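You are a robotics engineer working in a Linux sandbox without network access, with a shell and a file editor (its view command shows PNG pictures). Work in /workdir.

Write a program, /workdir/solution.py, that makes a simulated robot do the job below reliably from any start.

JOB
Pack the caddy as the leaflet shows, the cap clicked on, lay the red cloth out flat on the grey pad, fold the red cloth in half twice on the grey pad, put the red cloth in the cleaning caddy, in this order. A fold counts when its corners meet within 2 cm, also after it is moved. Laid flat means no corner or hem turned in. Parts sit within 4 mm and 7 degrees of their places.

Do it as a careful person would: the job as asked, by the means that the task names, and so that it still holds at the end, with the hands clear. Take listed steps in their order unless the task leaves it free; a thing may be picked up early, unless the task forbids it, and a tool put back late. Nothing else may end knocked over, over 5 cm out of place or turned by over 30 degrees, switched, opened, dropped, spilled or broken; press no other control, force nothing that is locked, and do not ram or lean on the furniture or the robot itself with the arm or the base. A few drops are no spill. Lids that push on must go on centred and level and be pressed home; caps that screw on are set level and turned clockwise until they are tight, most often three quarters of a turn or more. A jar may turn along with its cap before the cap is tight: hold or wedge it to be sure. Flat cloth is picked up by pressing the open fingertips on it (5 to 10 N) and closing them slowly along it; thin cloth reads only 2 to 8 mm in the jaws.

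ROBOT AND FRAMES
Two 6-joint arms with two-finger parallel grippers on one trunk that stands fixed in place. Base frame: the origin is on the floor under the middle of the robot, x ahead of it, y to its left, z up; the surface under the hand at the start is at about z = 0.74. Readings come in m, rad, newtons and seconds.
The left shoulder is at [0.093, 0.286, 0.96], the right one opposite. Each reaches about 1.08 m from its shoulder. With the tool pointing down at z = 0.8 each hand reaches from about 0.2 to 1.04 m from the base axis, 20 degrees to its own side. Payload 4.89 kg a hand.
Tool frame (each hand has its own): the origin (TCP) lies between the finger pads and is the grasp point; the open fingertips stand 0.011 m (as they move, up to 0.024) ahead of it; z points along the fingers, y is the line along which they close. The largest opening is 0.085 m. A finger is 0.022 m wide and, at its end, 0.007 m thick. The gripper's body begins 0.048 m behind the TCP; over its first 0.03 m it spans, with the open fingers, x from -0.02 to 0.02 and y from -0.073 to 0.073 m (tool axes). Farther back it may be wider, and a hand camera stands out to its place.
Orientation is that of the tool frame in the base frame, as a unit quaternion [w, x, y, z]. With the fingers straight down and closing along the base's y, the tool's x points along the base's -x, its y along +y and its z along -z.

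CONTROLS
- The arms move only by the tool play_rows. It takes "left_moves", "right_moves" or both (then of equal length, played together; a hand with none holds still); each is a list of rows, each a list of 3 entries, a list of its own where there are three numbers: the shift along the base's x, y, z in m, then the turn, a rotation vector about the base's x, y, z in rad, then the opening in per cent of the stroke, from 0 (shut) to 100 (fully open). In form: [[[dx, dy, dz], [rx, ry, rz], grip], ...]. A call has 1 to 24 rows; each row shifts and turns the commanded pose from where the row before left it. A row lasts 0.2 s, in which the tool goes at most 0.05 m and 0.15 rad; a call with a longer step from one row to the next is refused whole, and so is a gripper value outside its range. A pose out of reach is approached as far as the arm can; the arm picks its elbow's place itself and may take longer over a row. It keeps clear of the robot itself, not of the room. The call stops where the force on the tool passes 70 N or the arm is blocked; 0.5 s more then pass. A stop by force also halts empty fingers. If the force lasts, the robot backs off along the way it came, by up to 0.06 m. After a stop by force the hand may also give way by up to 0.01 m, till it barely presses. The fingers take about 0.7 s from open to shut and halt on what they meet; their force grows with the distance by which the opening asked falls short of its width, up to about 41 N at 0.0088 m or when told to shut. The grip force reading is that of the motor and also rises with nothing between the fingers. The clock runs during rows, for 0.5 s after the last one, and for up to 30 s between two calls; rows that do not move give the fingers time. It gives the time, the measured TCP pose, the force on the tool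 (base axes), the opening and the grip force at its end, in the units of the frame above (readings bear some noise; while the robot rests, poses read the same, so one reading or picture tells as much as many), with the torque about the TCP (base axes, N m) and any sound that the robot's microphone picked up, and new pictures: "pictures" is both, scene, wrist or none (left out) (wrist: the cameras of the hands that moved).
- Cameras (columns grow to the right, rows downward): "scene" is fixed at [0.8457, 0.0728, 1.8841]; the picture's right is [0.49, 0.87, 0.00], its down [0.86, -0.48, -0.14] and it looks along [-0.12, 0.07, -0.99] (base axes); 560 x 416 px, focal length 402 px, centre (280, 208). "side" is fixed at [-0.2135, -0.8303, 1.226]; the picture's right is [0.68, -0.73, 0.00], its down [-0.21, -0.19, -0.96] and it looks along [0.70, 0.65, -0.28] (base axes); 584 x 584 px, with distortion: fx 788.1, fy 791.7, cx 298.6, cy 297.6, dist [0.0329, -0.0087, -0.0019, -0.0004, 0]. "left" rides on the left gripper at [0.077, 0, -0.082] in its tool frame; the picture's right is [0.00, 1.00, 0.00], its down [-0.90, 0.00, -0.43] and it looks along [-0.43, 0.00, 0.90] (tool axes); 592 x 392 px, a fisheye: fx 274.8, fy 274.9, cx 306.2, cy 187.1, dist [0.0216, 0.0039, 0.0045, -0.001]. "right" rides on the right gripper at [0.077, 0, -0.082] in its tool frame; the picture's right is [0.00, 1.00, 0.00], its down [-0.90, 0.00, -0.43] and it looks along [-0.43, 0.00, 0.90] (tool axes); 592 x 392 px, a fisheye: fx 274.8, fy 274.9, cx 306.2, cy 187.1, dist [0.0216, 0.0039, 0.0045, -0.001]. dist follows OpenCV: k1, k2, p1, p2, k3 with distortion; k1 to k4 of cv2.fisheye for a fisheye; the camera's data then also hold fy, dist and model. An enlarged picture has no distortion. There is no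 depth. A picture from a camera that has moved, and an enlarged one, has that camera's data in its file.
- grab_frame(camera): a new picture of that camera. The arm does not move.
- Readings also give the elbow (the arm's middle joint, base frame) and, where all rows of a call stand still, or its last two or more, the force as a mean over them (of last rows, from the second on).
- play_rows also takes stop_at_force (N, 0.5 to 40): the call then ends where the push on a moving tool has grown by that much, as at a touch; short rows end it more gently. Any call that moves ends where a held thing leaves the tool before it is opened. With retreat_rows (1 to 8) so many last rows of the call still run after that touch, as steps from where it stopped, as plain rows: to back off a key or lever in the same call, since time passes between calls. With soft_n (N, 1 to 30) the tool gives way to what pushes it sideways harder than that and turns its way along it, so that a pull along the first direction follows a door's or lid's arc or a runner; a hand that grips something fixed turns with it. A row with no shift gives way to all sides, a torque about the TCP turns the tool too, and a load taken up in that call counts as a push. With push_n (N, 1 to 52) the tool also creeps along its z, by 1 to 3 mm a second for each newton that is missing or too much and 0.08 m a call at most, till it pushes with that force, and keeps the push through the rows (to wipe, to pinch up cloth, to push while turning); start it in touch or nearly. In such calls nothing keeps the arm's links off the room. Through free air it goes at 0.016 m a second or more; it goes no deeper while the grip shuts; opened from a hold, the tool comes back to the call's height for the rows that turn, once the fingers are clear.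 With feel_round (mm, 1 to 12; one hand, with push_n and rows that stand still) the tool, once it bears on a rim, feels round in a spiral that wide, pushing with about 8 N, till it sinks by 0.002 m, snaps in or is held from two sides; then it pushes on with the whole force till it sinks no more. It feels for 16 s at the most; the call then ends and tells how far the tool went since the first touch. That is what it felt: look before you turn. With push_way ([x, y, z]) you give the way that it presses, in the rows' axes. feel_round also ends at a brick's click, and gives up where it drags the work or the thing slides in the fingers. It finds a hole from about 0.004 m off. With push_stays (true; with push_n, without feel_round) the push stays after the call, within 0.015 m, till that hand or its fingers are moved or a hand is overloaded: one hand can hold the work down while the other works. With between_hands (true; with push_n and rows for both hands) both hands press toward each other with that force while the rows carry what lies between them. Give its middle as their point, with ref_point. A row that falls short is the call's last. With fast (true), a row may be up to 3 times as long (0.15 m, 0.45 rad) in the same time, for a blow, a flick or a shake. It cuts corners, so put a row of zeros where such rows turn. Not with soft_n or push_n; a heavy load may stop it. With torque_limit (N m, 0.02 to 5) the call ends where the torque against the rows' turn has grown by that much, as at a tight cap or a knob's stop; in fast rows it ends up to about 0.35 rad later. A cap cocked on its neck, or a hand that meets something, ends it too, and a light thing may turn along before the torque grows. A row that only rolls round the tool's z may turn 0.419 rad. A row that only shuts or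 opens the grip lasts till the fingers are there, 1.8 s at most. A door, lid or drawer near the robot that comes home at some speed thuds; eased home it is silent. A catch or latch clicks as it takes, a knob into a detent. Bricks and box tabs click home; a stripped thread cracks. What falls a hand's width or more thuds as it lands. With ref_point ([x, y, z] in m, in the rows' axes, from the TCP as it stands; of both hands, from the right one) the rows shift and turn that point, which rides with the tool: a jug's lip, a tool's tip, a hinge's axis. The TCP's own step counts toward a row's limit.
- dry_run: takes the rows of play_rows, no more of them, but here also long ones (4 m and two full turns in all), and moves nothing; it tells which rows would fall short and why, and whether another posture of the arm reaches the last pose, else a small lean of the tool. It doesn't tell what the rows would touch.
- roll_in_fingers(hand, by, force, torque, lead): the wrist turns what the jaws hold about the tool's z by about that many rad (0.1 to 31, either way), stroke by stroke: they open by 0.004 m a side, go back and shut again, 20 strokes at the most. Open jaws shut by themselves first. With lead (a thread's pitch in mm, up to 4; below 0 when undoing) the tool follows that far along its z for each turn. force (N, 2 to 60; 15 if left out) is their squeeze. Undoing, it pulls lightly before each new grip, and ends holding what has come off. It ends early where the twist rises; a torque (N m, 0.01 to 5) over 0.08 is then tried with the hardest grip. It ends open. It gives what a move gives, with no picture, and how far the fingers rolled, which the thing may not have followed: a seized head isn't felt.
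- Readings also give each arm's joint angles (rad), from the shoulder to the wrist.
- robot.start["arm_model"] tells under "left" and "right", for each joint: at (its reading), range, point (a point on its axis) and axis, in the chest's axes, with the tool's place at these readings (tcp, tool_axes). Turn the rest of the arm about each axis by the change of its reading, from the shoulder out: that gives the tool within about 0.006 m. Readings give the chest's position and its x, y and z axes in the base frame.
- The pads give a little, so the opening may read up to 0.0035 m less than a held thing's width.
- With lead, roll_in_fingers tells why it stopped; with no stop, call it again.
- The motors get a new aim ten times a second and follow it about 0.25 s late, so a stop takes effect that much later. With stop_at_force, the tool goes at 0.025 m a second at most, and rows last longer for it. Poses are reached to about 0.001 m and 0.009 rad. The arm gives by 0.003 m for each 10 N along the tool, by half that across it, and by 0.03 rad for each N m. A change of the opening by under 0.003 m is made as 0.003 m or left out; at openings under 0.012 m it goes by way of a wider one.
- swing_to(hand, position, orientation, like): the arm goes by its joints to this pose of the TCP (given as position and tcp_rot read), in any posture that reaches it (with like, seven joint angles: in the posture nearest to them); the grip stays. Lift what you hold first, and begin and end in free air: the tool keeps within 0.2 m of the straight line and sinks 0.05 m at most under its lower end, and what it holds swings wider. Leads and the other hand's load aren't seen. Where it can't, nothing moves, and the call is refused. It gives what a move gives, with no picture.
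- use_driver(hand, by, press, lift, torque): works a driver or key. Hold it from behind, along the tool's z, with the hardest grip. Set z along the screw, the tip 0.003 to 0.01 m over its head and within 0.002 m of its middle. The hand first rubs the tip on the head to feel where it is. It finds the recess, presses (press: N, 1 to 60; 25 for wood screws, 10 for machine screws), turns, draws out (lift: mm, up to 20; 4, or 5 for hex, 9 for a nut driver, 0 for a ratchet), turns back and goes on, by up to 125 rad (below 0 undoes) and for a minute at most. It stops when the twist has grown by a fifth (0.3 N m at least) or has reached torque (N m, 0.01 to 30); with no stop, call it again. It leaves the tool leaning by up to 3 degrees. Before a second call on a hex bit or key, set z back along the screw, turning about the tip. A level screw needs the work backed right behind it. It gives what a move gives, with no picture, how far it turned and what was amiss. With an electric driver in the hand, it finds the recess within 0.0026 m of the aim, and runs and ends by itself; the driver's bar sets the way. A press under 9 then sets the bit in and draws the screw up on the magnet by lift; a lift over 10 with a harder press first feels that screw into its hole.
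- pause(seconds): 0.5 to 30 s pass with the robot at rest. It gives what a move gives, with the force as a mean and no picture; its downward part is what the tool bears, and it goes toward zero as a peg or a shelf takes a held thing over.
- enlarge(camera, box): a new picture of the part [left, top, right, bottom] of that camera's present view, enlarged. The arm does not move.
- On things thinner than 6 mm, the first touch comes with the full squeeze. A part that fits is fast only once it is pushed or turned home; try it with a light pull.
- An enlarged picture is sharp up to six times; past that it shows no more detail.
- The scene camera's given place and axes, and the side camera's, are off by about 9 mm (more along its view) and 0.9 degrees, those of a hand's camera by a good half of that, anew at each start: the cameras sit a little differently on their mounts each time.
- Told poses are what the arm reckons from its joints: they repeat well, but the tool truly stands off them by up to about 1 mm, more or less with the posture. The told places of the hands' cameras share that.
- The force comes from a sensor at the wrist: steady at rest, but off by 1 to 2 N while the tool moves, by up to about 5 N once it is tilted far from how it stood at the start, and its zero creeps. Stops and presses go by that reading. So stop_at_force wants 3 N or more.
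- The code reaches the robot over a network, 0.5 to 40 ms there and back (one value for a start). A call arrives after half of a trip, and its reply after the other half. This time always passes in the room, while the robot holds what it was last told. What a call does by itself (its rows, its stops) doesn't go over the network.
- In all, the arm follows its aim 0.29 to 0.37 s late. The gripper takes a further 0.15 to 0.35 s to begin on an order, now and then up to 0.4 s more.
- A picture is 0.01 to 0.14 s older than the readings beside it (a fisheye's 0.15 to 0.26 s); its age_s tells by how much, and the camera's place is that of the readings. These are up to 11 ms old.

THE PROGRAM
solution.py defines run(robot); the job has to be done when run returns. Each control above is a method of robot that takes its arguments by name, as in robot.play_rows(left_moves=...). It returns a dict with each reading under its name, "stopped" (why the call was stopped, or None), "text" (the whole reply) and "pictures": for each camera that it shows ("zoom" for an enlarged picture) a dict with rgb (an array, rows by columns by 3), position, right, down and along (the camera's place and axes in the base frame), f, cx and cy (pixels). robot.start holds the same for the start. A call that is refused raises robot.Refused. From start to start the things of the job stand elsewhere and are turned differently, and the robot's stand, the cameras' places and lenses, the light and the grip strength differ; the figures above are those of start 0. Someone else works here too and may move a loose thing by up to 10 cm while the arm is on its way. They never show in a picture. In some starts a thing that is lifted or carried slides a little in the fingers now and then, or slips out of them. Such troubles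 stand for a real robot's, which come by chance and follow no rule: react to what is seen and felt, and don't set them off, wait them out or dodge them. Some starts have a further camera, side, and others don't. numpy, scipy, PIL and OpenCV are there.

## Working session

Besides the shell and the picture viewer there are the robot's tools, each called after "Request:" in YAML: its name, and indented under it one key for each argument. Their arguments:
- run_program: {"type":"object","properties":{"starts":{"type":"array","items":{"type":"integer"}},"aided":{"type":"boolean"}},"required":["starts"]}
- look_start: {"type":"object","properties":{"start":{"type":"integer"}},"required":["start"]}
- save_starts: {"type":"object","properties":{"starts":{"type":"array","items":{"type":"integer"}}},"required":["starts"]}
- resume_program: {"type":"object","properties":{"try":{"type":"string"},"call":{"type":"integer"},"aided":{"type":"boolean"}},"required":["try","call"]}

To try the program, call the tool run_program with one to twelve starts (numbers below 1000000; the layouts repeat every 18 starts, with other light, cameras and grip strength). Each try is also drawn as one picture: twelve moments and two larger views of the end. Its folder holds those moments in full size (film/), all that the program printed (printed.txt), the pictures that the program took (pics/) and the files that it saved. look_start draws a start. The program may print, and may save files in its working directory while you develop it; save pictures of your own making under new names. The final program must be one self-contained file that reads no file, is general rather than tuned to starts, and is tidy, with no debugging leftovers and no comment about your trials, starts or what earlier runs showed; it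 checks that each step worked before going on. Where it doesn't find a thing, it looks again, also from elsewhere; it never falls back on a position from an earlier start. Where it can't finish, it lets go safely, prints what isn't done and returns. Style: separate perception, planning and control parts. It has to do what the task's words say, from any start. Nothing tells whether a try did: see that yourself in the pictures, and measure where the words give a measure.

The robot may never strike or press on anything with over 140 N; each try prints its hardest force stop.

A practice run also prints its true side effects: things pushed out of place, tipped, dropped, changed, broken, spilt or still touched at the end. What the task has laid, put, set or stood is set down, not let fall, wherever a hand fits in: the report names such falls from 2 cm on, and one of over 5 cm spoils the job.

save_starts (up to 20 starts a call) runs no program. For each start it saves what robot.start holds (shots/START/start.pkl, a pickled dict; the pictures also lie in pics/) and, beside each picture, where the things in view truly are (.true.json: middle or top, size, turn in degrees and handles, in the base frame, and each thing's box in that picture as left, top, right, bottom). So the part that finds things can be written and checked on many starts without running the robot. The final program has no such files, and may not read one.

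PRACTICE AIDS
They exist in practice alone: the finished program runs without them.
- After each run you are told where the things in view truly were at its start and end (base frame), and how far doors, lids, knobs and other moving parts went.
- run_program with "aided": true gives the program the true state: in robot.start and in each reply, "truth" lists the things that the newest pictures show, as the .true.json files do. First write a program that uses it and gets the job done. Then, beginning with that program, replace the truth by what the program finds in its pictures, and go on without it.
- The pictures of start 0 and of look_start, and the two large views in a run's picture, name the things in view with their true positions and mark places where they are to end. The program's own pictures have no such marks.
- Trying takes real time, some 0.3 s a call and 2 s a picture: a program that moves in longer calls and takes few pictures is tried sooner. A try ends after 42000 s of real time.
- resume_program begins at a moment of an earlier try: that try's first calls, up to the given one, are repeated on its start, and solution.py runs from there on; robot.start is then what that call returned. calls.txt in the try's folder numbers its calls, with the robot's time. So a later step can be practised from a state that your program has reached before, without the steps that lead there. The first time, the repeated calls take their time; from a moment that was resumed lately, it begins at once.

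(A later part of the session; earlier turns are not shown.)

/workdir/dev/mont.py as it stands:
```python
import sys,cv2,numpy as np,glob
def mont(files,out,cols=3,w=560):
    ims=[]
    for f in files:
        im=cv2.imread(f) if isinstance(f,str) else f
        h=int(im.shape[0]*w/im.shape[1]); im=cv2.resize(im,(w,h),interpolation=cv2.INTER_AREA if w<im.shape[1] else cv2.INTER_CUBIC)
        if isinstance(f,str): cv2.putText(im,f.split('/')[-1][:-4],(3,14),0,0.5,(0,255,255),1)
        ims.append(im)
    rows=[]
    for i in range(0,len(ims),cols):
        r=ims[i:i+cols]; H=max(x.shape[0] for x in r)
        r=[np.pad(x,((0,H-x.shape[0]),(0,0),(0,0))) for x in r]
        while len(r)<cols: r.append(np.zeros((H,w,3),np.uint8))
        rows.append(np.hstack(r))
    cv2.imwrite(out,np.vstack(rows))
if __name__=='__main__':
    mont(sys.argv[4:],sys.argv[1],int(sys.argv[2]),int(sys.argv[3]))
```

```bash
cd /workdir/runs; grep -n -v "^    t" 047_start36/log.txt | sed -n 40,130p | cut -c1-200
```

```text
83:  down 2.7
88:  caddy 0.85 err [-0.   0.2  0.3] yaw -0.1/-90.0
89:  seated mister bottle [np.float64(0.78), np.float64(0.76), np.float64(0.33)] [ 0.8551  0.4398 -0.5089] 0.002 err [ 0.9  0.6 -0.2] tilt 0.1/0
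90:CHECKPOINT bottle t 153.8 pics 29 real 238
92:  spot felt eraser scene 0.86 [1.0921 0.3814 0.7825]
93:  spot dusting brush scene 0.76 [0.6502 0.3502 0.748 ]
94:  spot dusting brush scene 0.76 [0.6502 0.3502 0.748 ]
95:  spot mister cap scene 0.92 [0.9547 0.3909 0.756 ]
96:overview caddy err [-0.1 -0.7 -0.9] yaw -0.1/-90.0 heap (array([0.7803, 0.245 , 0.77  ]), array([0.1163, 0.049 , 0.03  ])) 
97:    felt eraser err [ 2.1 -0.6  0.5] tilt 0.0/0 
98:    dusting brush err [0.2 4.2 0. ] tilt 90.0/90 
99:    mister cap err [ 1.7 -0.1  0. ] tilt 0.0/0
101:  check mister cap 0.97 err [ 1.1 -0.4  0. ] tilt 0.0/0
102:  joint 2 err [ 1.4 -0.3  0. ] tilt 0.0/0
103:  hollow 0.01 0.9
104:mister cap left [0.9544 0.3907 0.756 ] [ 0.875  -0.2279  0.8631] 4.4 0.029 0.008
106:  check mister cap 0.93 err [0.1 0.2 0. ] tilt 0.0/0
107:  joint 3 err [ 0.8 -0.3  0. ] tilt 0.0/0
109:  check mister cap 0.91 err [-0.1 -0.   0. ] tilt 0.0/0
110:  joint 3 err [ 0.2 -0.2  0. ] tilt 0.0/0
114:  held mister cap err [-0.1 -0.3  0. ] tilt 0.3/0
117:  caddy 0.98 err [-1.  -0.2 -0.2] yaw -0.2/-90.0
121:  lowered False 17.4
124:  down 1.4
129:  caddy 0.99 err [0.2 0.4 0.2] yaw -0.2/-90.0
130:  seated mister cap [np.float64(0.99), np.float64(0.99), np.float64(0.33)] [ 0.0216  0.0237 -0.0125] 0.007 err [ 0.4  0.1 -0.8] tilt 0.4/0
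132:  caddy 0.99 err [-0.2  0.5  0.3] yaw -0.1/-90.0
139:  caddy 0.99 err [-0.   0.4  0.3] yaw -0.1/-90.0
140:  seated mister cap [np.float64(0.98), np.float64(0.99), np.float64(0.45)] [-0.293   0.1647 -0.0793] 0.015 err [-0.1  0.4  0.2] tilt 0.9/0
141:CHECKPOINT cap t 224.0 pics 42 real 353
143:  spot felt eraser scene 0.87 [1.0921 0.3814 0.7825]
144:  spot dusting brush scene 0.77 [0.6502 0.3501 0.748 ]
145:  spot dusting brush scene 0.77 [0.6502 0.3501 0.748 ]
146:overview caddy err [-0.1 -0.7 -0.9] yaw -0.1/-90.0 heap (array([0.7788, 0.2478, 0.77  ]), array([0.1158, 0.0473, 0.03  ])) 
147:    felt eraser err [ 2.1 -0.6  0.5] tilt 0.0/0 
148:    dusting brush err [0.2 4.1 0. ] tilt 90.0/90
149:felt eraser left [1.0921 0.3814 0.7825] [ 0.7202 -0.0052  0.7865] 3.3 0.025 0.019
151:  check felt eraser 0.95 err [ 0.8 -0.2  0.5] tilt 0.0/0
152:  joint 2 err [ 2.4 -0.4  0.5] tilt 0.0/0
154:  check felt eraser 0.96 err [ 1.3 -0.3  0.5] tilt 0.0/0
155:  joint 3 err [ 2.2 -0.3  0.5] tilt 0.0/0
159:  held felt eraser err [ 2.2 -0.6  0.5] tilt 0.0/0
166:felt eraser right [ 0.7202 -0.0052  0.7865] [ 0.8749 -0.2989  0.7896] 2.2 0.045 0.019
169:  check felt eraser 0.95 err [-0.5 -0.3  0.5] tilt 0.0/0
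170:  joint 1 err [-0.5 -0.3  0.5] tilt 0.0/0
172:  check felt eraser 0.98 err [-0.5 -0.5  0.5] tilt 0.0/0
173:  joint 2 err [-0.5 -0.4  0.5] tilt 0.0/0
177:  held felt eraser err [ 0.3 -0.9  0.5] tilt 0.3/0
181:  caddy 1.0 err [1.1 0.5 0.2] yaw -0.1/-90.0
185:  lowered True 32.3
189:  down 0.3
193:  caddy 0.77 err [-0.   0.8  0.4] yaw -0.6/-91.0
194:  seated felt eraser [np.float64(0.98), np.float64(0.89), np.float64(0.67)] [-0.1624  0.1788 -1.3838] 0.001 err [ 0.8 -0.1 -0.4] tilt 0.1/0
195:CHECKPOINT eraser t 323.0 pics 53 real 508
197:  spot dusting brush scene 0.75 [0.6502 0.3501 0.748 ]
198:  spot dusting brush scene 0.75 [0.6502 0.3501 0.748 ]
199:overview caddy err [-0.  -0.1 -0.7] yaw -0.6/-91.0 heap (array([0.781 , 0.2483, 0.77  ]), array([0.1151, 0.0491, 0.03  ])) 
200:    dusting brush err [0.2 4.1 0. ] tilt 90.0/90
201:dusting brush right [0.6502 0.3501 0.748 ] [ 0.8732 -0.3723  0.8148] 4.6 0.038 -0.001
203:  check dusting brush 0.83 err [-0.4  2.   0. ] tilt 90.0/90
204:  joint 2 err [0.  2.7 0. ] tilt 90.0/90
206:  check dusting brush 0.77 err [0.4 2.2 0. ] tilt 90.0/90
207:  joint 3 err [0.1 2.4 0. ] tilt 90.0/90
211:  held dusting brush err [0.6 2.6 0. ] tilt 89.8/90
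212:  in hand dusting brush 0.78 [ 2.4  0.1 -0.7] [ 0.4 -5.1 -0.5] err [-0.8  3.   2.1] tilt 84.8/90
215:TROUBLE stopped in row 23 (right hand): the held thing left the tool; the commanded pose is now the measured one
219:  spot dusting brush scene 0.7 [ 0.7929 -0.3739  0.754 ]
220:overview caddy err [-0.  -0.1 -0.6] yaw -0.6/-91.0 heap (array([0.7807, 0.2483, 0.77  ]), array([0.1152, 0.0488, 0.03  ])) 
221:    dusting brush err [  0.9  -5.9 -19. ] tilt 90.0/74
222:  RAKE right [ 0.7929 -0.3739  0.783 ] [-0.5077  0.8616  0.    ]
229:  spot dusting brush scene 0.7 [ 0.7925 -0.3742  0.754 ]
230:overview caddy err [ 0.  -0.2 -0.9] yaw -0.6/-91.0 heap (array([0.7807, 0.2483, 0.77  ]), array([0.1152, 0.0488, 0.03  ])) 
231:    dusting brush err [  0.5  -6.2 -19. ] tilt 90.0/74
232:  RAKE right [ 0.7925 -0.3742  0.783 ] [-0.5067  0.8621  0.    ]
239:  spot dusting brush scene 0.69 [ 0.7929 -0.3736  0.754 ]
240:overview caddy err [-0.1 -0.1 -0.5] yaw -0.6/-91.0 heap (array([0.7807, 0.2483, 0.77  ]), array([0.1152, 0.0488, 0.03  ])) 
241:    dusting brush err [  0.9  -5.6 -19. ] tilt 90.0/74
242:  RAKE right [ 0.7929 -0.3736  0.783 ] [-0.5078  0.8615  0.    ]
249:  spot dusting brush scene 0.69 [ 0.7929 -0.3735  0.754 ]
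250:overview caddy err [ 0.  -0.2 -0.8] yaw -0.6/-91.0 heap (array([0.7788, 0.2478, 0.77  ]), array([0.1158, 0.0473, 0.03  ])) 
251:    dusting brush err [  0.9  -6.5 -19. ] tilt 90.0/74
252:  RAKE right [ 0.7929 -0.3735  0.783 ] [-0.5078  0.8615  0.    ]
259:  spot dusting brush scene 0.67 [ 0.7929 -0.3734  0.754 ]
260:overview caddy err [ 0.  -0.1 -0.7] yaw -0.6/-91.0 heap (array([0.781 , 0.2483, 0.77  ]), array([0.1151, 0.0491, 0.03  ])) 
261:    dusting brush err [  0.9  -6.4 -19. ] tilt 90.0/74
262:  RAKE right [ 0.7929 -0.3734  0.783 ] [-0.5077  0.8615  0.    ]
269:  spot dusting brush scene 0.71 [ 0.7926 -0.3725  0.754 ]
270:overview caddy err [-0.  -0.2 -0.7] yaw -0.6/-91.0 heap (array([0.7802, 0.2482, 0.77  ]), array([0.1154, 0.0484, 0.03  ])) 
271:    dusting brush err [  1.6  -6.5 -19. ] tilt 90.0/74
272:  RAKE right [ 0.7926 -0.3725  0.783 ] [-0.5071  0.8619  0.    ]
279:  spot dusting brush scene 0.7 [ 0.7927 -0.3724  0.754 ]
```

```bash
cd /workdir/runs; grep -n -v "^    t" 047_start46/log.txt | sed -n 1,150p | cut -c1-190; cat ../dev/t_prop.py
```

```text
1:START -1 /workdir/runs/047_start46 [0.5353, -0.1261, 1.7966]
14:calibrated [0.7793 0.0146 0.7426] [0.89 0.86 0.89 0.89 0.88 0.76 0.86 0.91 0.9  0.76]
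19:touched [0.7793 0.0145 0.7443]
24:brink True 0.18923084504930024 0.5900438404805902 [-1.  -0.3  0.1]
26:CHECKPOINT begin t 74.3 pics 12 real 103
28:  spot mister bottle scene 0.81 [0.906  0.3814 0.8033]
29:  spot felt eraser scene 0.86 [1.0071 0.3355 0.7828]
30:  spot dusting brush scene 0.81 [0.6348 0.2702 0.7483]
31:  spot mister cap scene 0.0 None
32:  spot mister cap scene 0.89 [0.7424 0.4468 0.7563]
33:overview caddy err [-1.9 -1.   0. ] yaw -0.2/-90.0 heap (array([0.7825, 0.2467, 0.7703]), array([0.1184, 0.0545, 0.03  ])) 
34:    mister bottle err [2.  0.4 0.3] tilt 0.0/0 
35:    felt eraser err [ 2.1 -1.5  0.8] tilt 0.0/0 
36:    dusting brush err [0.8 4.2 0.3] tilt 90.0/90 
37:    mister cap err [ 1.4 -0.2  0.3] tilt 0.0/0
38:mister bottle left [0.906  0.3814 0.8033] [ 0.8733 -0.2284  0.811 ] 3.3 0.042 0.019
40:  check mister bottle 0.85 err [-0.7  2.4  0.3] tilt 0.0/0
41:  joint 2 err [-0.5  2.1  0.3] tilt 0.0/0
43:  check mister bottle 0.85 err [-0.9  2.5  0.3] tilt 0.0/0
44:  joint 3 err [-0.8  2.3  0.3] tilt 0.0/0
48:  held mister bottle err [-1.   2.3  0.3] tilt 0.3/0
51:TROUBLE stopped in row 20 (left hand): the held thing left the tool; the commanded pose is now the measured one
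55:  spot mister bottle scene 0.62 [ 0.9442 -0.213   0.7613]
56:  spot mister bottle scene 0.0 None
57:  spot mister bottle scene 0.0 None
58:  spot felt eraser scene 0.84 [1.007  0.3355 0.7828]
59:  spot dusting brush scene 0.83 [0.6347 0.2702 0.7483]
60:  spot mister cap scene 0.89 [0.7424 0.4468 0.7563]
61:overview caddy err [-1.9 -1.1 -0.1] yaw -0.2/-90.0 heap (array([0.7825, 0.2475, 0.7703]), array([0.1185, 0.0537, 0.03  ])) 
62:    mister bottle err [-30.8   2.    0.3] tilt 90.0/90 
63:    felt eraser err [ 2.  -1.5  0.8] tilt 0.0/0 
64:    dusting brush err [0.7 4.2 0.3] tilt 90.0/90 
65:    mister cap err [ 1.4 -0.2  0.3] tilt 0.0/0
66:mister bottle right [ 0.9442 -0.213   0.7613] [ 0.7192 -0.0052  0.7653] 3.5 0.042 0.019
68:  check mister bottle 0.65 err [-31.1   5.5   0.3] tilt 90.0/90
69:  propped 0.68 err [-30.4   4.4   4.3] tilt 83.7/90
70:  spot mister bottle right 0.62 [ 0.9437 -0.2094  0.7613]
71:TROUBLE the mister bottle is not where it was seen
75:  spot mister bottle scene 0.62 [ 0.9444 -0.2113  0.7613]
76:  spot mister bottle scene 0.0 None
77:  spot mister bottle scene 0.0 None
78:  spot felt eraser scene 0.85 [1.007  0.3355 0.7828]
79:  spot dusting brush scene 0.82 [0.6347 0.2703 0.7483]
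80:  spot mister cap scene 0.89 [0.7423 0.4468 0.7563]
81:overview caddy err [-1.9 -1.1 -0.1] yaw -0.2/-90.0 heap (array([0.7826, 0.2464, 0.7703]), array([0.1183, 0.0548, 0.03  ])) 
82:    mister bottle err [-30.6   3.7   0.3] tilt 90.0/90 
83:    felt eraser err [ 2.  -1.5  0.8] tilt 0.0/0 
84:    dusting brush err [0.7 4.3 0.3] tilt 90.0/90 
85:    mister cap err [ 1.3 -0.2  0.3] tilt 0.0/0
86:mister bottle right [ 0.9444 -0.2113  0.7613] [ 0.7192 -0.0052  0.7653] 3.4 0.042 0.019
88:  check mister bottle 0.64 err [-31.    5.4   0.3] tilt 90.0/90
89:  propped 0.67 err [-30.4   4.3   4.4] tilt 83.7/90
90:  spot mister bottle right 0.62 [ 0.9437 -0.2105  0.7613]
91:TROUBLE the mister bottle is not where it was seen
95:  spot mister bottle scene 0.64 [ 0.9444 -0.2109  0.7613]
96:  spot mister bottle scene 0.0 None
97:  spot mister bottle scene 0.0 None
98:  spot felt eraser scene 0.85 [1.007  0.3355 0.7828]
99:  spot dusting brush scene 0.84 [0.6347 0.2704 0.7483]
100:  spot mister cap scene 0.89 [0.7424 0.4469 0.7563]
101:overview caddy err [-1.9 -1.1 -0. ] yaw -0.2/-90.0 heap (array([0.7826, 0.2464, 0.7703]), array([0.1183, 0.0548, 0.03  ])) 
102:    mister bottle err [-30.6   4.1   0.3] tilt 90.0/90 
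103:    felt eraser err [ 2.  -1.5  0.8] tilt 0.0/0 
104:    dusting brush err [0.7 4.4 0.3] tilt 90.0/90 
105:    mister cap err [ 1.4 -0.1  0.3] tilt 0.0/0
106:mister bottle right [ 0.9444 -0.2109  0.7613] [ 0.7192 -0.0052  0.7653] 3.4 0.042 0.019
108:  check mister bottle 0.66 err [-31.3   5.6   0.3] tilt 90.0/90
109:  propped 0.7 err [-31.5   4.    6. ] tilt 82.6/90
110:  spot mister bottle right 0.63 [ 0.9438 -0.2093  0.7613]
111:TROUBLE no free way for the hand
115:  spot mister bottle scene 0.62 [ 0.9444 -0.2112  0.7613]
116:  spot mister bottle scene 0.0 None
117:  spot mister bottle scene 0.0 None
118:  spot felt eraser scene 0.85 [1.007  0.3355 0.7828]
119:  spot dusting brush scene 0.82 [0.6347 0.2703 0.7483]
120:  spot mister cap scene 0.89 [0.7424 0.447  0.7563]
121:overview caddy err [-1.9 -1.   0. ] yaw -0.2/-90.0 heap (array([0.7826, 0.2464, 0.7703]), array([0.1183, 0.0548, 0.03  ])) 
122:    mister bottle err [-30.6   3.8   0.3] tilt 90.0/90 
123:    felt eraser err [ 2.  -1.5  0.8] tilt 0.0/0 
124:    dusting brush err [0.7 4.3 0.3] tilt 90.0/90 
125:    mister cap err [ 1.4 -0.   0.3] tilt 0.0/0
126:mister bottle right [ 0.9444 -0.2112  0.7613] [ 0.7192 -0.0052  0.7653] 3.4 0.042 0.019
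128:  check mister bottle 0.66 err [-31.2   5.4   0.3] tilt 90.0/90
129:  propped 0.68 err [-30.6   4.2   4.3] tilt 83.5/90
130:  spot mister bottle right 0.57 [ 0.9383 -0.2093  0.7613]
131:TROUBLE no free way for the hand
135:  spot mister bottle scene 0.62 [ 0.9443 -0.2112  0.7613]
136:  spot mister bottle scene 0.0 None
137:  spot mister bottle scene 0.0 None
138:  spot felt eraser scene 0.84 [1.007  0.3355 0.7828]
139:  spot dusting brush scene 0.82 [0.6347 0.2703 0.7483]
140:  spot mister cap scene 0.88 [0.7424 0.4468 0.7563]
141:overview caddy err [-1.9 -1.1 -0. ] yaw -0.2/-90.0 heap (array([0.7825, 0.2467, 0.7703]), array([0.1184, 0.0545, 0.03  ])) 
142:    mister bottle err [-30.7   3.8   0.3] tilt 90.0/90 
143:    felt eraser err [ 2.  -1.5  0.8] tilt 0.0/0 
144:    dusting brush err [0.7 4.3 0.3] tilt 90.0/90 
145:    mister cap err [ 1.4 -0.2  0.3] tilt 0.0/0
146:mister bottle right [ 0.9443 -0.2112  0.7613] [ 0.7192 -0.0052  0.7653] 3.4 0.042 0.019
148:  check mister bottle 0.65 err [-30.9   5.4   0.3] tilt 90.0/90
149:  propped 0.69 err [-30.3   4.2   4.1] tilt 83.8/90
150:  spot mister bottle right 0.63 [ 0.944  -0.2094  0.7613]
151:TROUBLE no free way for the hand
155:  spot mister bottle scene 0.59 [ 0.9441 -0.213   0.7613]
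156:  spot mister bottle scene 0.0 None
157:  spot mister bottle scene 0.0 None
158:  spot felt eraser scene 0.85 [1.007  0.3355 0.7828]
159:  spot dusting brush scene 0.83 [0.6347 0.2703 0.7483]
160:  spot mister cap scene 0.89 [0.7424 0.4469 0.7563]
161:overview caddy err [-1.9 -1.1 -0. ] yaw -0.2/-90.0 heap (array([0.7825, 0.2467, 0.7703]), array([0.1184, 0.0545, 0.03  ])) 
162:    mister bottle err [-30.9   2.    0.3] tilt 90.0/90 
163:    felt eraser err [ 2.  -1.5  0.8] tilt 0.0/0 
164:    dusting brush err [0.7 4.3 0.3] tilt 90.0/90 
165:    mister cap err [ 1.4 -0.1  0.3] tilt 0.0/0
166:mister bottle right [ 0.9441 -0.213   0.7613] [ 0.7192 -0.0052  0.7653] 3.5 0.042 0.019
168:  check mister bottle 0.66 err [-31.3   5.4   0.3] tilt 90.0/90
169:  propped 0.69 err [-31.4   4.4   6.1] tilt 83.0/90
170:  spot mister bottle right 0.65 [ 0.9434 -0.2094  0.7613]
172:  check mister bottle 0.7 err [-37.6   5.7   0.3] tilt 90.0/90
173:  joint 1 err [-37.    5.5   0.3] tilt 90.0/90
176:TROUBLE the fingers met something on their way to the mister bottle
180:  spot mister bottle scene 0.64 [ 0.944  -0.2141  0.7613]
181:  spot mister bottle scene 0.0 None
182:  spot mister bottle scene 0.0 None
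183:  spot felt eraser scene 0.85 [1.007  0.3355 0.7828]
184:  spot dusting brush scene 0.82 [0.6347 0.2703 0.7483]
185:  spot mister cap scene 0.89 [0.7424 0.447  0.7563]
186:overview caddy err [-1.9 -1.1 -0. ] yaw -0.2/-90.0 heap (array([0.7825, 0.2475, 0.7703]), array([0.1185, 0.0537, 0.03  ])) 
187:    mister bottle err [-31.    2.9   0.3] tilt 90.0/90 
188:    felt eraser err [ 2.  -1.5  0.8] tilt 0.0/0 
189:    dusting brush err [0.7 4.3 0.3] tilt 90.0/90 
190:    mister cap err [ 1.4 -0.   0.3] tilt 0.0/0
191:mister bottle right [ 0.944  -0.2141  0.7613] [ 0.7192 -0.0052  0.7653] 3.4 0.042 0.019
193:  check mister bottle 0.7 err [-31.7   4.4   0.3] tilt 90.0/90
194:  joint 2 err [-31.5   4.    0.3] tilt 90.0/90
196:  check mister bottle 0.75 err [-37.6   5.1   0.3] tilt 90.0/90
197:  joint 1 err [-36.6   5.    0.3] tilt 90.0/90
201:  held mister bottle err [-36.6   5.4   0.3] tilt 89.8/90
204:TROUBLE stopped in row 9 (right hand): the held thing left the tool; the commanded pose is now the measured one
208:  spot mister bottle scene 0.53 [ 0.8173 -0.0637  0.7653]
209:  spot mister bottle scene 0.0 None
210:  spot mister bottle scene 0.0 None
211:  spot felt eraser scene 0.85 [1.007  0.3355 0.7828]
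212:  spot dusting brush scene 0.82 [0.6347 0.2702 0.7483]
213:  spot mister cap scene 0.85 [0.7424 0.447  0.7563]
214:overview caddy err [-2.1 -1.   0. ] yaw -0.2/-90.0 heap (array([0.7832, 0.248 , 0.7703]), array([0.1185, 0.0543, 0.03  ])) 
215:    felt eraser err [ 2.  -1.5  0.8] tilt 0.0/0 
216:    dusting brush err [0.7 4.2 0.3] tilt 90.0/90 
217:    mister cap err [1.4 0.  0.3] tilt 0.0/0
219:  caddy 0.99 err [-1.2  0.6  0.7] yaw -0.3/-90.0
220:  seated mister bottle [np.float64(0.0), np.float64(0.0), np.float64(0.02)] [0. 0. 0.] 0.0 err [  62.2 -159.    46.7] tilt 0.0/90
from tools import *
import time
for n,k in ((6,274),(12,276),(17,272)):
    run=f'/workdir/runs/030_start{n}'; cp=pickle.load(open(run+'/cp_eraser.pkl','rb')); st=pickle.load(open(f'/workdir/shots/{n}/start.pkl','rb'))
    cam=Camera('scene',st['pictures']['scene']); p,R,g=cp['cams']['scene']; cam.correction=Pose(p,R); cam.gains=g
    room=Room(); room.pad=Pose(*cp['pad']); room.caddy=Pose(*cp['caddy']); room.packed={BOTTLE,CAP,ERASER}; room.outline=cp['outline']
    v=View(cam,loadpic(f'{run}/pics/{k}_zoom.png')).behind(room.part_boxes()); t=time.time()
    pose,score=spot_part(BRUSH,v,room.outline,lambda _:room.table+0.028,PROPPED)
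    print(n,round(score,2),pose and ((room.seat(BRUSH).p-pose.p)*1000,np.degrees(np.arccos(pose.R[2,2])),pose.R[2,0]),time.time()-t)
    if pose:
        room.loose[BRUSH]=pose; R=FakeRig(st); pl=PartPlanner(BRUSH,R.arms,room); tr=pl.first_transfer(pose); print('  transfer',tr and (tr.hand,tr.target.p,tr.grasp.width),'rake',[x.p if hasattr(x,'p') else x for x in pl.raking(pose)])
```

```bash
cd /workdir/runs; grep -n -v "^    t" 047_start46/log.txt | sed -n 150,215p | cut -c1-150; grep -n "enlarge\|grab" 047_start46/calls.txt | sed -n 14,40p | cut -c1-120; cat ../dev/tools.py | head -60
```

```text
220:  seated mister bottle [np.float64(0.0), np.float64(0.0), np.float64(0.02)] [0. 0. 0.] 0.0 err [  62.2 -159.    46.7] tilt 0.0/90
222:  on the caddy 0.93 err [-1.  -1.3  4.2] tilt 82.1/90
224:  from aside 0.88 err [-0.5 -1.1  2.4] tilt 88.3/90
225:mister bottle right [ 0.8115 -0.0691  0.7674] [ 0.7192 -0.0052  0.7653] 2.3 0.042 0.019
227:  check mister bottle 0.84 err [-0.8 -0.5  2.4] tilt 88.3/90
228:  joint 3 err [-0.6 -0.8  2.4] tilt 88.3/90
230:  check mister bottle 0.79 err [-1.3 -0.6  2.4] tilt 88.3/90
231:  joint 3 err [-0.8 -0.7  2.4] tilt 88.3/90
235:  held mister bottle err [-0.8 -0.6  2.4] tilt 88.6/90
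242:mister bottle right [ 0.7192 -0.0052  0.7653] [ 0.8742 -0.227   0.8117] 3.4 0.042 0.013
244:  check mister bottle 0.84 err [ 0.3 -0.7  0.3] tilt 90.0/90
245:  joint 1 err [ 0.4 -0.7  0.3] tilt 90.0/90
247:  check mister bottle 0.81 err [ 0.3 -0.   0.3] tilt 90.0/90
248:  joint 2 err [ 0.4 -0.7  0.3] tilt 90.0/90
252:  held mister bottle err [ 0.9 -0.4  0.3] tilt 89.8/90
255:  caddy 1.0 err [-1.5  1.   0.1] yaw -0.4/-90.0
259:  lowered False 25.5
262:  down 1.1
266:  caddy 0.82 err [-1.3  0.3  0.6] yaw -0.3/-90.0
267:  seated mister bottle [np.float64(0.79), np.float64(0.8), np.float64(0.38)] [0.5552 0.414  0.0818] 0.005 err [-0.5  0.2  0.7] tilt 0.3/0
268:CHECKPOINT bottle t 327.7 pics 101 real 546
270:  spot felt eraser scene 0.84 [1.007  0.3355 0.7828]
271:  spot dusting brush scene 0.83 [0.6347 0.2703 0.7483]
272:  spot mister cap scene 0.89 [0.7424 0.4468 0.7563]
273:overview caddy err [-2.  -1.2 -0.1] yaw -0.1/-90.0 heap (array([0.7835, 0.247 , 0.7703]), array([0.1185, 0.0548, 0.03  ])) 
274:    felt eraser err [ 2.  -1.5  0.8] tilt 0.0/0 
275:    dusting brush err [0.7 4.3 0.3] tilt 90.0/90 
276:    mister cap err [ 1.4 -0.2  0.3] tilt 0.0/0
278:  check mister cap 0.99 err [ 0.3 -0.4  0.3] tilt 0.0/0
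279:  joint 2 err [ 1.  -0.4  0.3] tilt 0.0/0
280:  hollow 0.02 0.97
281:mister cap left [0.742  0.4466 0.7563] [ 0.8731 -0.2285  0.8639] 4.3 0.029 0.008
283:  check mister cap 0.81 err [1.1 1.  0.3] tilt 0.0/0
284:  joint 3 err [ 1.  -0.   0.3] tilt 0.0/0
286:  check mister cap 0.0 err [-41.  -85.    0.3] tilt 0.0/0
287:  propped 0.76 err [-41.4 -85.   -2.5] tilt 0.6/0
288:  spot mister cap left 0.66 [0.858  0.2136 0.7548]
292:  held mister cap err [-40.6 -85.6  -2.5] tilt 0.8/0
293:TROUBLE the fingers do not hold the mister cap
297:  spot felt eraser scene 0.85 [1.007  0.3355 0.7828]
298:  spot dusting brush scene 0.83 [0.6347 0.2703 0.7483]
299:  spot mister cap scene 0.0 None
300:  spot mister cap scene 0.88 [0.7845 0.5324 0.7563]
301:overview caddy err [-2.1 -1.3 -0.2] yaw -0.1/-90.0 heap (array([0.7826, 0.2464, 0.7703]), array([0.1183, 0.0548, 0.03  ])) 
302:    felt eraser err [ 2.  -1.5  0.8] tilt 0.0/0 
303:    dusting brush err [0.7 4.3 0.3] tilt 90.0/90 
304:    mister cap err [1.5 0.4 0.3] tilt 0.0/0
306:  check mister cap 0.98 err [-0.2  0.3  0.3] tilt 0.0/0
307:  joint 2 err [1.  0.4 0.3] tilt 0.0/0
308:  hollow 0.02 0.97
309:mister cap left [0.784  0.5324 0.7563] [ 0.8731 -0.2285  0.8638] 4.3 0.029 0.008
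311:  check mister cap 0.88 err [-0.5  2.3  0.3] tilt 0.0/0
312:  joint 3 err [0.2 0.5 0.3] tilt 0.0/0
314:  check mister cap 0.85 err [-1.   3.1  0.3] tilt 0.0/0
315:  joint 3 err [-0.7  2.1  0.3] tilt 0.0/0
319:  held mister cap err [-0.1  2.   0.3] tilt 0.1/0
322:  caddy 0.91 err [-2.3  3.1 -0.5] yaw -0.2/-90.0
326:  lowered False 18.4
329:  down 0.9
334:  caddy 0.95 err [-0.8  0.4  0.4] yaw -0.4/-90.0
335:  seated mister cap [np.float64(0.99), np.float64(0.98), np.float64(0.47)] [0.035  0.1453 0.6967] 0.008 err [-0.3 -0.1  0.1] tilt 0.5/0
337:  caddy 0.96 err [-1.3  0.7  0.9] yaw -0.3/-90.0
345:  caddy 0.99 err [-1.2  0.6  0.7] yaw -0.3/-90.0
346:  seated mister cap [np.float64(0.98), np.float64(0.99), np.float64(0.46)] [-0.4726  0.1717  0.1011] 0.015 err [-1.3  0.2  0.8] tilt 0.9/0
347:CHECKPOINT cap t 422.7 pics 125 real 715
349:  spot felt eraser scene 0.84 [1.007  0.3355 0.7828]
49:49 79.6 s enlarge
50:50 79.6 s enlarge
51:51 80.0 s enlarge
52:52 80.2 s enlarge
55:55 87.3 s enlarge
58:58 89.5 s enlarge
68:68 110.3 s grab_frame
69:69 110.7 s enlarge
70:70 110.8 s enlarge
71:71 111.0 s enlarge
72:72 111.2 s enlarge
73:73 111.4 s enlarge
74:74 111.6 s enlarge
77:77 119.5 s enlarge
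78:78 119.6 s enlarge
83:83 127.1 s grab_frame
84:84 127.5 s enlarge
85:85 127.5 s enlarge
86:86 127.7 s enlarge
87:87 128.0 s enlarge
88:88 128.1 s enlarge
89:89 128.3 s enlarge
92:92 136.2 s enlarge
93:93 136.3 s enlarge
98:98 143.8 s grab_frame
99:99 144.2 s enlarge
100:100 144.2 s enlarge
import sys,pickle,json,glob; sys.path.insert(0,'/workdir/dev')
from lib import *
from mont import mont
np.set_printoptions(precision=4, suppress=True, linewidth=150)
def loadpic(p):
    p=p[:-4] if p.endswith('.png') else p
    d=json.load(open(p+'.json')); d['rgb']=cv2.imread(p+'.png')[...,::-1].copy(); return d
def pic(r): return next(iter(r['pictures'].values()))
def DD(s): return pickle.load(open(f'/workdir/runs/008_start{s}/D.pkl','rb'))
def truth(reading, name, key='centre'):
    for t in reading.get('truth', []):
        if t['name'] == name and key in t: return t
def show(ims,cols=3,w=560,out='/workdir/v/a.png'): mont([np.ascontiguousarray(i[...,::-1]) if i.ndim==3 else cv2.cvtColor(i,cv2.COLOR_GRAY2BGR) for i in ims],out,cols,w)
class FakeRig:
    def __init__(s,start):
        s.arms={h:ArmModel(start['arm_model'][h],np.array(start['chest position'])) for h in HANDS}
        s.cams={n:Camera(n,p,s.pose(start,n) if n in HANDS else None) for n,p in start['pictures'].items()}
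    def pose(s,r,h):
        w,x,y,z=r[h+'_tcp_rot']; return Pose(r[h+'_position'],Rotation.from_quat([x,y,z,w]).as_matrix())
    def view(s,cam,r,gap=0.085):
        p=pic(r) if 'pictures' in r else r
        if cam in HANDS:
            tool=told_pose(p)@s.cams[cam].mount.inverse(); b=hand_balls(gap); b=b[b[:,0]<0.05]
            return View(s.cams[cam],p,np.column_stack([tool.apply(b[:,:3]),b[:,3]+0.002]))
        return View(s.cams[cam],p)
def draw(view,pose,edges,im=None,col=(255,0,255),k=1):
    im=np.clip(view.rgb*1.3,0,255).astype(np.uint8) if im is None else im
    if im.shape[1]==view.rgb.shape[1] and k>1: im=cv2.resize(im,None,fx=k,fy=k,interpolation=cv2.INTER_CUBIC)
    P=pose.apply(edges.points); P=P[view.shows(P)]
    for u in view.project(P): cv2.circle(im,tuple((((u+0.5)*k-0.5)*16).astype(int)),14,col,-1,cv2.LINE_AA,4)
    return im
def calib(s):
    D=DD(s); R=FakeRig(D['start'])
    views=[R.view(h,D[h+k]) for h in HANDS for k in '01234' if h+k in D]
    pad=Pad.spot(R.view('right',D['right3']))
    p,sh=calibrate(pad,views,0.05)
    sc=R.view('scene',D['scene']); aim_camera(sc,Pad.spot(sc).p,p.p)
    p,sh2=calibrate(p,[R.view('scene',D['scene_pad'])],1e-5)
    return D,R,p,sh+sh2,views,pad
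```

```bash
cd /workdir/dev; cat src/20_camera.py src/25_edges.py
```

```text
# ======================================================================================
# Perception: cameras and colours
# ======================================================================================

TABLE_COLOUR = np.array([0.775, 1.0, 0.865], np.float32)


def colour_gains(rgb):
    """Channel gains that take a camera's colour cast out, judged by the green table."""
    pixels = cv2.blur(rgb, (5, 5)).reshape(-1, 3).astype(float) + 1
    green = pixels[(pixels[:, 1] > 1.13 * pixels[:, 0]) & (pixels[:, 1] > 1.04 * pixels[:, 2])
                   & (pixels[:, 1] > 25)]
    if len(green) < 500:
        return np.ones(3, np.float32)
    return (TABLE_COLOUR / np.median(green / green[:, 1:2], axis=0)).astype(np.float32)


class Lens:
    """Maps between pixels and rays in the camera's own axes."""

    def __init__(self, picture):
        self.f = np.array([picture["f"], picture.get("fy", picture["f"])], float)
        self.centre = np.array([picture["cx"], picture["cy"]], float) - 0.5
        self.fisheye = picture.get("model") == "fisheye"
        self.dist = np.asarray(picture.get("dist", np.zeros(5)), float)
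        self.size = np.array(picture["rgb"].shape[1::-1])

    def pixels(self, local):
        x, y, z = local[..., 0], local[..., 1], local[..., 2]
        k = self.dist
        if self.fisheye:
            r = np.maximum(np.hypot(x, y), 1e-9)
            a = np.arctan2(r, z)
            s = a * a
            scale = a * (1 + s * (k[0] + s * (k[1] + s * (k[2] + s * k[3])))) / r
            u, v = x * scale, y * scale
        else:
            z = np.maximum(z, 1e-4)
            u, v = x / z, y / z
            if k.any():
                s = np.minimum(u * u + v * v, 1.0)
                radial = 1 + s * (k[0] + s * (k[1] + s * k[4]))
                u, v = (u * radial + 2 * k[2] * u * v + k[3] * (s + 2 * u * u),
                        v * radial + 2 * k[3] * u * v + k[2] * (s + 2 * v * v))
        return np.stack([u, v], -1) * self.f + self.centre

    def rays(self, pixels):
        pixels = np.asarray(pixels, float)
        flat = np.ascontiguousarray(pixels.reshape(-1, 1, 2))
        K = np.array([[self.f[0], 0, self.centre[0]], [0, self.f[1], self.centre[1]], [0, 0, 1]])
        undistort = cv2.fisheye.undistortPoints if self.fisheye else cv2.undistortPoints
        rays = np.column_stack([undistort(flat, K, self.dist)[:, 0], np.ones(len(flat))])
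        rays /= np.linalg.norm(rays, axis=1, keepdims=True)
        return rays.reshape(pixels.shape[:-1] + (3,))


def told_pose(picture):
    axes = np.column_stack([picture["right"], picture["down"], picture["along"]])
    return Pose(picture["position"], Rotation.from_matrix(axes).as_matrix())


class Camera:
    """What is known of one camera: its lens, its colour cast and how it sits on its mount."""

    def __init__(self, name, picture, tool=None):
        self.name = name
        self.lens = Lens(picture)
        self.gains = colour_gains(picture["rgb"])
        self.mount = told_pose(picture) if tool is None else tool.inverse() @ told_pose(picture)
        self.correction = Pose(np.zeros(3))


class View:
    """One picture, with the balls of the arms that may hide things in it."""

    def __init__(self, camera, picture, blockers=None):
        self.camera = camera
        self.lens = Lens(picture)
        self.told = told_pose(picture)
        self.rgb = picture["rgb"].astype(np.float32) * camera.gains
        self.blockers = np.zeros((0, 4)) if blockers is None else blockers
        self.screens = Boxes([])
        self.colours = Colours(cv2.GaussianBlur(self.rgb, (0, 0), 1.0))

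    def behind(self, boxes):
        """The same view, in which what these boxes cover counts as hidden."""
        view = copy.copy(self)
        view.screens = Boxes(boxes)
        return view

    def seen_from(self, frame):
        """The same view, with its camera and the arms given in this frame."""
        view, inverse = self.behind([]), frame.inverse()
        view.told = inverse @ self.told
        view.blockers = np.column_stack([inverse.apply(self.blockers[:, :3]), self.blockers[:, 3]])
        return view

    @property
    def pose(self):
        return self.told @ self.camera.correction

    def project(self, points):
        pose = self.pose
        return self.lens.pixels((np.asarray(points, float) - pose.p) @ pose.R)

    def rays(self, pixels):
        return self.lens.rays(pixels) @ self.pose.R.T

    def on_level(self, pixels, z):
        """Where the pixels' rays meet the level plane at height z."""
        rays, eye = self.rays(pixels), self.pose.p
        return eye + rays * ((z - eye[2]) / np.minimum(rays[..., 2], -1e-3))[..., None]

    def pixel_size(self, point):
        return np.linalg.norm(point - self.pose.p) / self.lens.f[0]

    def frames(self, points, margin=2.0):
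        px = self.project(points)
        inside = ((px > margin) & (px < self.lens.size - 1 - margin)).all(-1)
        if self.lens.fisheye:
            inside &= np.linalg.norm(px - self.lens.centre, axis=-1) < 1.03 * self.lens.f[0]
        return inside

    def shows(self, points, margin=2.0):
        """Which of the points lie in the picture and are not hidden."""
        points = np.asarray(points, float)
        eye = self.pose.p
        reach = np.linalg.norm(points - eye, axis=1)
        balls = self.blockers[:, :3] - eye
        along = (points - eye) / reach[:, None] @ balls.T
        hit = (((balls ** 2).sum(1) - along ** 2 < self.blockers[:, 3] ** 2)
               & (along > 0) & (along < reach[:, None]))
        return self.frames(points, margin) & ~hit.any(1) & ~self.screens.hide(eye, points)

    def sample(self, pixels, image=None):
        """The picture's values at a two-dimensional array of pixels."""
        pixels = np.asarray(pixels, np.float32)
        return cv2.remap(self.rgb if image is None else image, pixels[..., 0], pixels[..., 1],
                         cv2.INTER_LINEAR)


class Colours:
    """Masks of the colours that occur, by hue alone where that tells them apart."""

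    def __init__(self, rgb):
        logs = np.log(rgb + 2.0)
        red, blue = logs[..., 0] - logs[..., 1], logs[..., 2] - logs[..., 1]
        self.level = rgb.mean(-1)
        self.redness = red
        self.green = (red < -0.15) & (red > -0.5) & (blue < -0.05) & (blue > -0.3)
        self.blue = (blue > 0.12) & (red < -0.35)
        self.yellow = (blue < -0.85) & (red > 0.0)
        self.wood = (red > 0.06) & (red < 0.5) & (blue < -0.22) & (blue > -0.85)
        self.red = (red > 0.6) & (blue > -0.3)
        self.pink = (red > 0.17) & (blue > -0.2)
        self.rosy = (red > 0.1) & (blue > -0.2)
        self.grey = (np.abs(red + 0.01) < 0.13) & (blue > -0.11) & (blue < 0.25)
        ground = np.median(self.level[self.green]) if self.green.sum() > 50 else self.level.mean()
        self.white = self.grey & (self.level > 1.05 * ground)
        self.dark = self.grey & ~self.white


class Plan:
    """A square grid on a level plane, onto which pictures are laid as seen from above."""

    def __init__(self, centre, size, step):
        counts = np.round(np.broadcast_to(size, 2) / step).astype(int)
        self.step, self.z = step, centre[2]
        self.origin = np.array(centre[:2]) - (counts - 1) * step / 2
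        self.cells = np.stack(np.meshgrid(np.arange(counts[0]), np.arange(counts[1])), -1)
        self.points = self.point(self.cells)

    def point(self, cells):
        flat = self.origin + np.asarray(cells, float) * self.step
        return np.concatenate([flat, np.full(flat.shape[:-1] + (1,), self.z)], -1)

    def cell(self, points):
        return (np.asarray(points)[..., :2] - self.origin) / self.step

    def picture(self, view):
        blur = 0.4 * self.step / view.pixel_size(self.points.mean((0, 1)))
        image = cv2.GaussianBlur(view.rgb, (0, 0), blur) if blur > 0.4 else view.rgb
        return view.sample(view.project(self.points), image)

    def seen(self, view):
        """Mask of the cells that the view shows."""
        coarse = self.points[::6, ::6]
        shown = view.shows(coarse.reshape(-1, 3)).reshape(coarse.shape[:2])
        return np.repeat(np.repeat(shown, 6, 0), 6, 1)[:self.points.shape[0], :self.points.shape[1]]
# ======================================================================================
# Perception: fitting models to the edges in pictures
# ======================================================================================

EDGE_DOUBT = 0.001
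NOT_GREEN = (0.45, -1.0, 0.55)
BRIGHT = (0.4, 0.35, 0.25)
DARK = (-0.4, -0.35, -0.25)
WOODEN = (1.0, -0.6, -0.4)
BLUISH = (-0.5, -0.5, 1.0)
YELLOWISH = (0.7, 0.3, -1.0)
REDDISH = (1.0, -0.8, -0.2)
WHITISH = (0.7, -0.2, 0.5)


class Edges:
    """Points on a model's edges, the way out across each, and the tint that falls off there."""

    def __init__(self, points=(), along=(), outward=(), tint=BRIGHT):
        self.points = np.reshape(points, (-1, 3))
        self.along, self.outward, self.tint = (
            np.broadcast_to(np.reshape(a, (-1, 3)), self.points.shape) if len(self.points)
            else self.points for a in (along, outward, tint))

    def __add__(self, other):
        return Edges(*(np.vstack([getattr(self, k), getattr(other, k)])
                       for k in ("points", "along", "outward", "tint")))

    def only(self, keep):
        return Edges(self.points[keep], self.along[keep], self.outward[keep], self.tint[keep])

    @staticmethod
    def line(a, b, outward, tint, spacing=0.004, trim=0.002):
        a, b = np.array(a, float), np.array(b, float)
        way = unit(b - a)
        count = max(2, int(np.linalg.norm(b - a) / spacing))
        return Edges(np.linspace(a + trim * way, b - trim * way, count), way, outward, tint)

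    @staticmethod
    def ring(centre, radius, tint, count=36, inward=False):
        angles = np.arange(count) * 2 * math.pi / count
        radial = np.column_stack([np.cos(angles), np.sin(angles), np.zeros(count)])
        return Edges(centre + radius * radial, np.cross(UP, radial),
                     -radial if inward else radial, tint)

    @staticmethod
    def frame(centre, size, tint, spacing=0.004, inward=False):
        """The four sides of a level rectangle."""
        edges = Edges()
        for outward in np.array([[1.0, 0, 0], [0, 1.0, 0], [-1.0, 0, 0], [0, -1.0, 0]]):
            half = np.append(size, 0.0) / 2
            middle, side = centre + outward * half, np.cross(UP, outward) * half
            edges += Edges.line(middle - side, middle + side, -outward if inward else outward,
                                tint, spacing)
        return edges


class Matches:
    """Where a model's edge points were found in one view."""

    def __init__(self, view, pose, edges, reach):
        self.view = view
        pixel = view.pixel_size(pose.p)
        span = int(np.clip(reach / pixel, 3, 60))
        edges = edges.only(view.shows(pose.apply(edges.points), 4))
        self.tried = len(edges.points)
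        self.points, self.found, self.normals = np.zeros((0, 3)), np.zeros((0, 2)), np.zeros((0, 2))
        self.pixel = pixel
        if not self.tried:
            return
        px = view.project(pose.apply(edges.points))
        along = view.project(pose.apply(edges.points + 1e-4 * edges.along)) - px
        out = view.project(pose.apply(edges.points + 1e-4 * edges.outward)) - px
        along /= np.linalg.norm(along, axis=1, keepdims=True) + 1e-12
        normals = np.column_stack([along[:, 1], -along[:, 0]])
        normals *= np.sign((normals * out).sum(1))[:, None]
        steps = np.arange(-span - 3, span + 4)
        line = px[:, None] + steps[None, :, None] * normals[:, None]
        profile = sum(view.sample(line + s * along[:, None]) for s in (-2, -1, 0, 1, 2)) / 5
        tint = (profile * edges.tint[:, None]).sum(-1)
        fall = -ndimage.gaussian_filter1d(tint, 1.2, axis=1, order=1)
        favour = 1 - 0.4 * (steps / (span + 3)) ** 2
        best = np.argmax((fall * favour)[:, 3:-3], axis=1) + 3
        rows = np.arange(len(best))
        before, peak, after = (fall[rows, best + k] for k in (-1, 0, 1))
        level = profile.mean(-1)[rows, best] + 8
        good = (peak >= before) & (peak >= after) & (peak > 0.012 * level)
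        offset = steps[best] + 0.5 * (before - after) / np.minimum(before - 2 * peak + after, -1e-6)
        self.points = edges.points[good]
        self.found = (px + offset[:, None] * normals)[good]
        self.normals = normals[good]

    def misses(self, pose, eye=None):
        """How far (m) each point of the model at this pose lies from its edge in the picture."""
        eye = eye or self.view.pose
        px = self.view.lens.pixels((pose.apply(self.points) - eye.p) @ eye.R)
        return ((px - self.found) * self.normals).sum(1) * self.pixel


def solve(misses, doubt, start, scale):
    """Gauss-Newton steps on the misses (m), which count less beyond scale; x is 0 within doubt."""
    x = np.array(start, float)
    for _ in range(4):
        r = misses(x)
        J = np.column_stack([(misses(x + 1e-5 * e) - r) / 1e-5 for e in np.eye(len(x))])
        step = np.zeros(len(x))
        for _ in range(5):
            weight = 1 / (1 + ((r + J @ step) / scale) ** 2) ** 2 / EDGE_DOUBT ** 2
            step = np.linalg.solve(J.T @ (J * weight[:, None]) + np.diag(doubt ** -2.0),
                                   -J.T @ (weight * r) - x / doubt ** 2)
        x += step
        if np.abs(step).max() < 5e-5:
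            break
    return x


def fit_pose(model, pose, views, doubt, reaches):
    """Moves the model onto its edges, within doubt (m and rad, along and about the base's axes).

    Returns the pose and the share of the edge points in view that then fit."""
    doubt = np.array(doubt, float)
    free = np.flatnonzero(doubt)
    embed = np.eye(6)[:, free]
    x = np.zeros(len(free))

    def placed(change):
        return pose.nudged(embed @ change)

    matches = []
    for reach in reaches:
        now = placed(x)
        matches = [Matches(v, now, model.edges(now.inverse().apply(v.pose.p)), reach) for v in views]
        if sum(len(m.points) for m in matches) < 8:
            return now, 0.0
        x = solve(lambda c: np.concatenate([m.misses(placed(c)) for m in matches]),
                  doubt[free], x, 0.5 * reach)
    fitting = sum((np.abs(m.misses(placed(x))) < 0.0004 + 0.6 * m.pixel).sum() for m in matches)
    return placed(x), fitting / sum(m.tried for m in matches)
```

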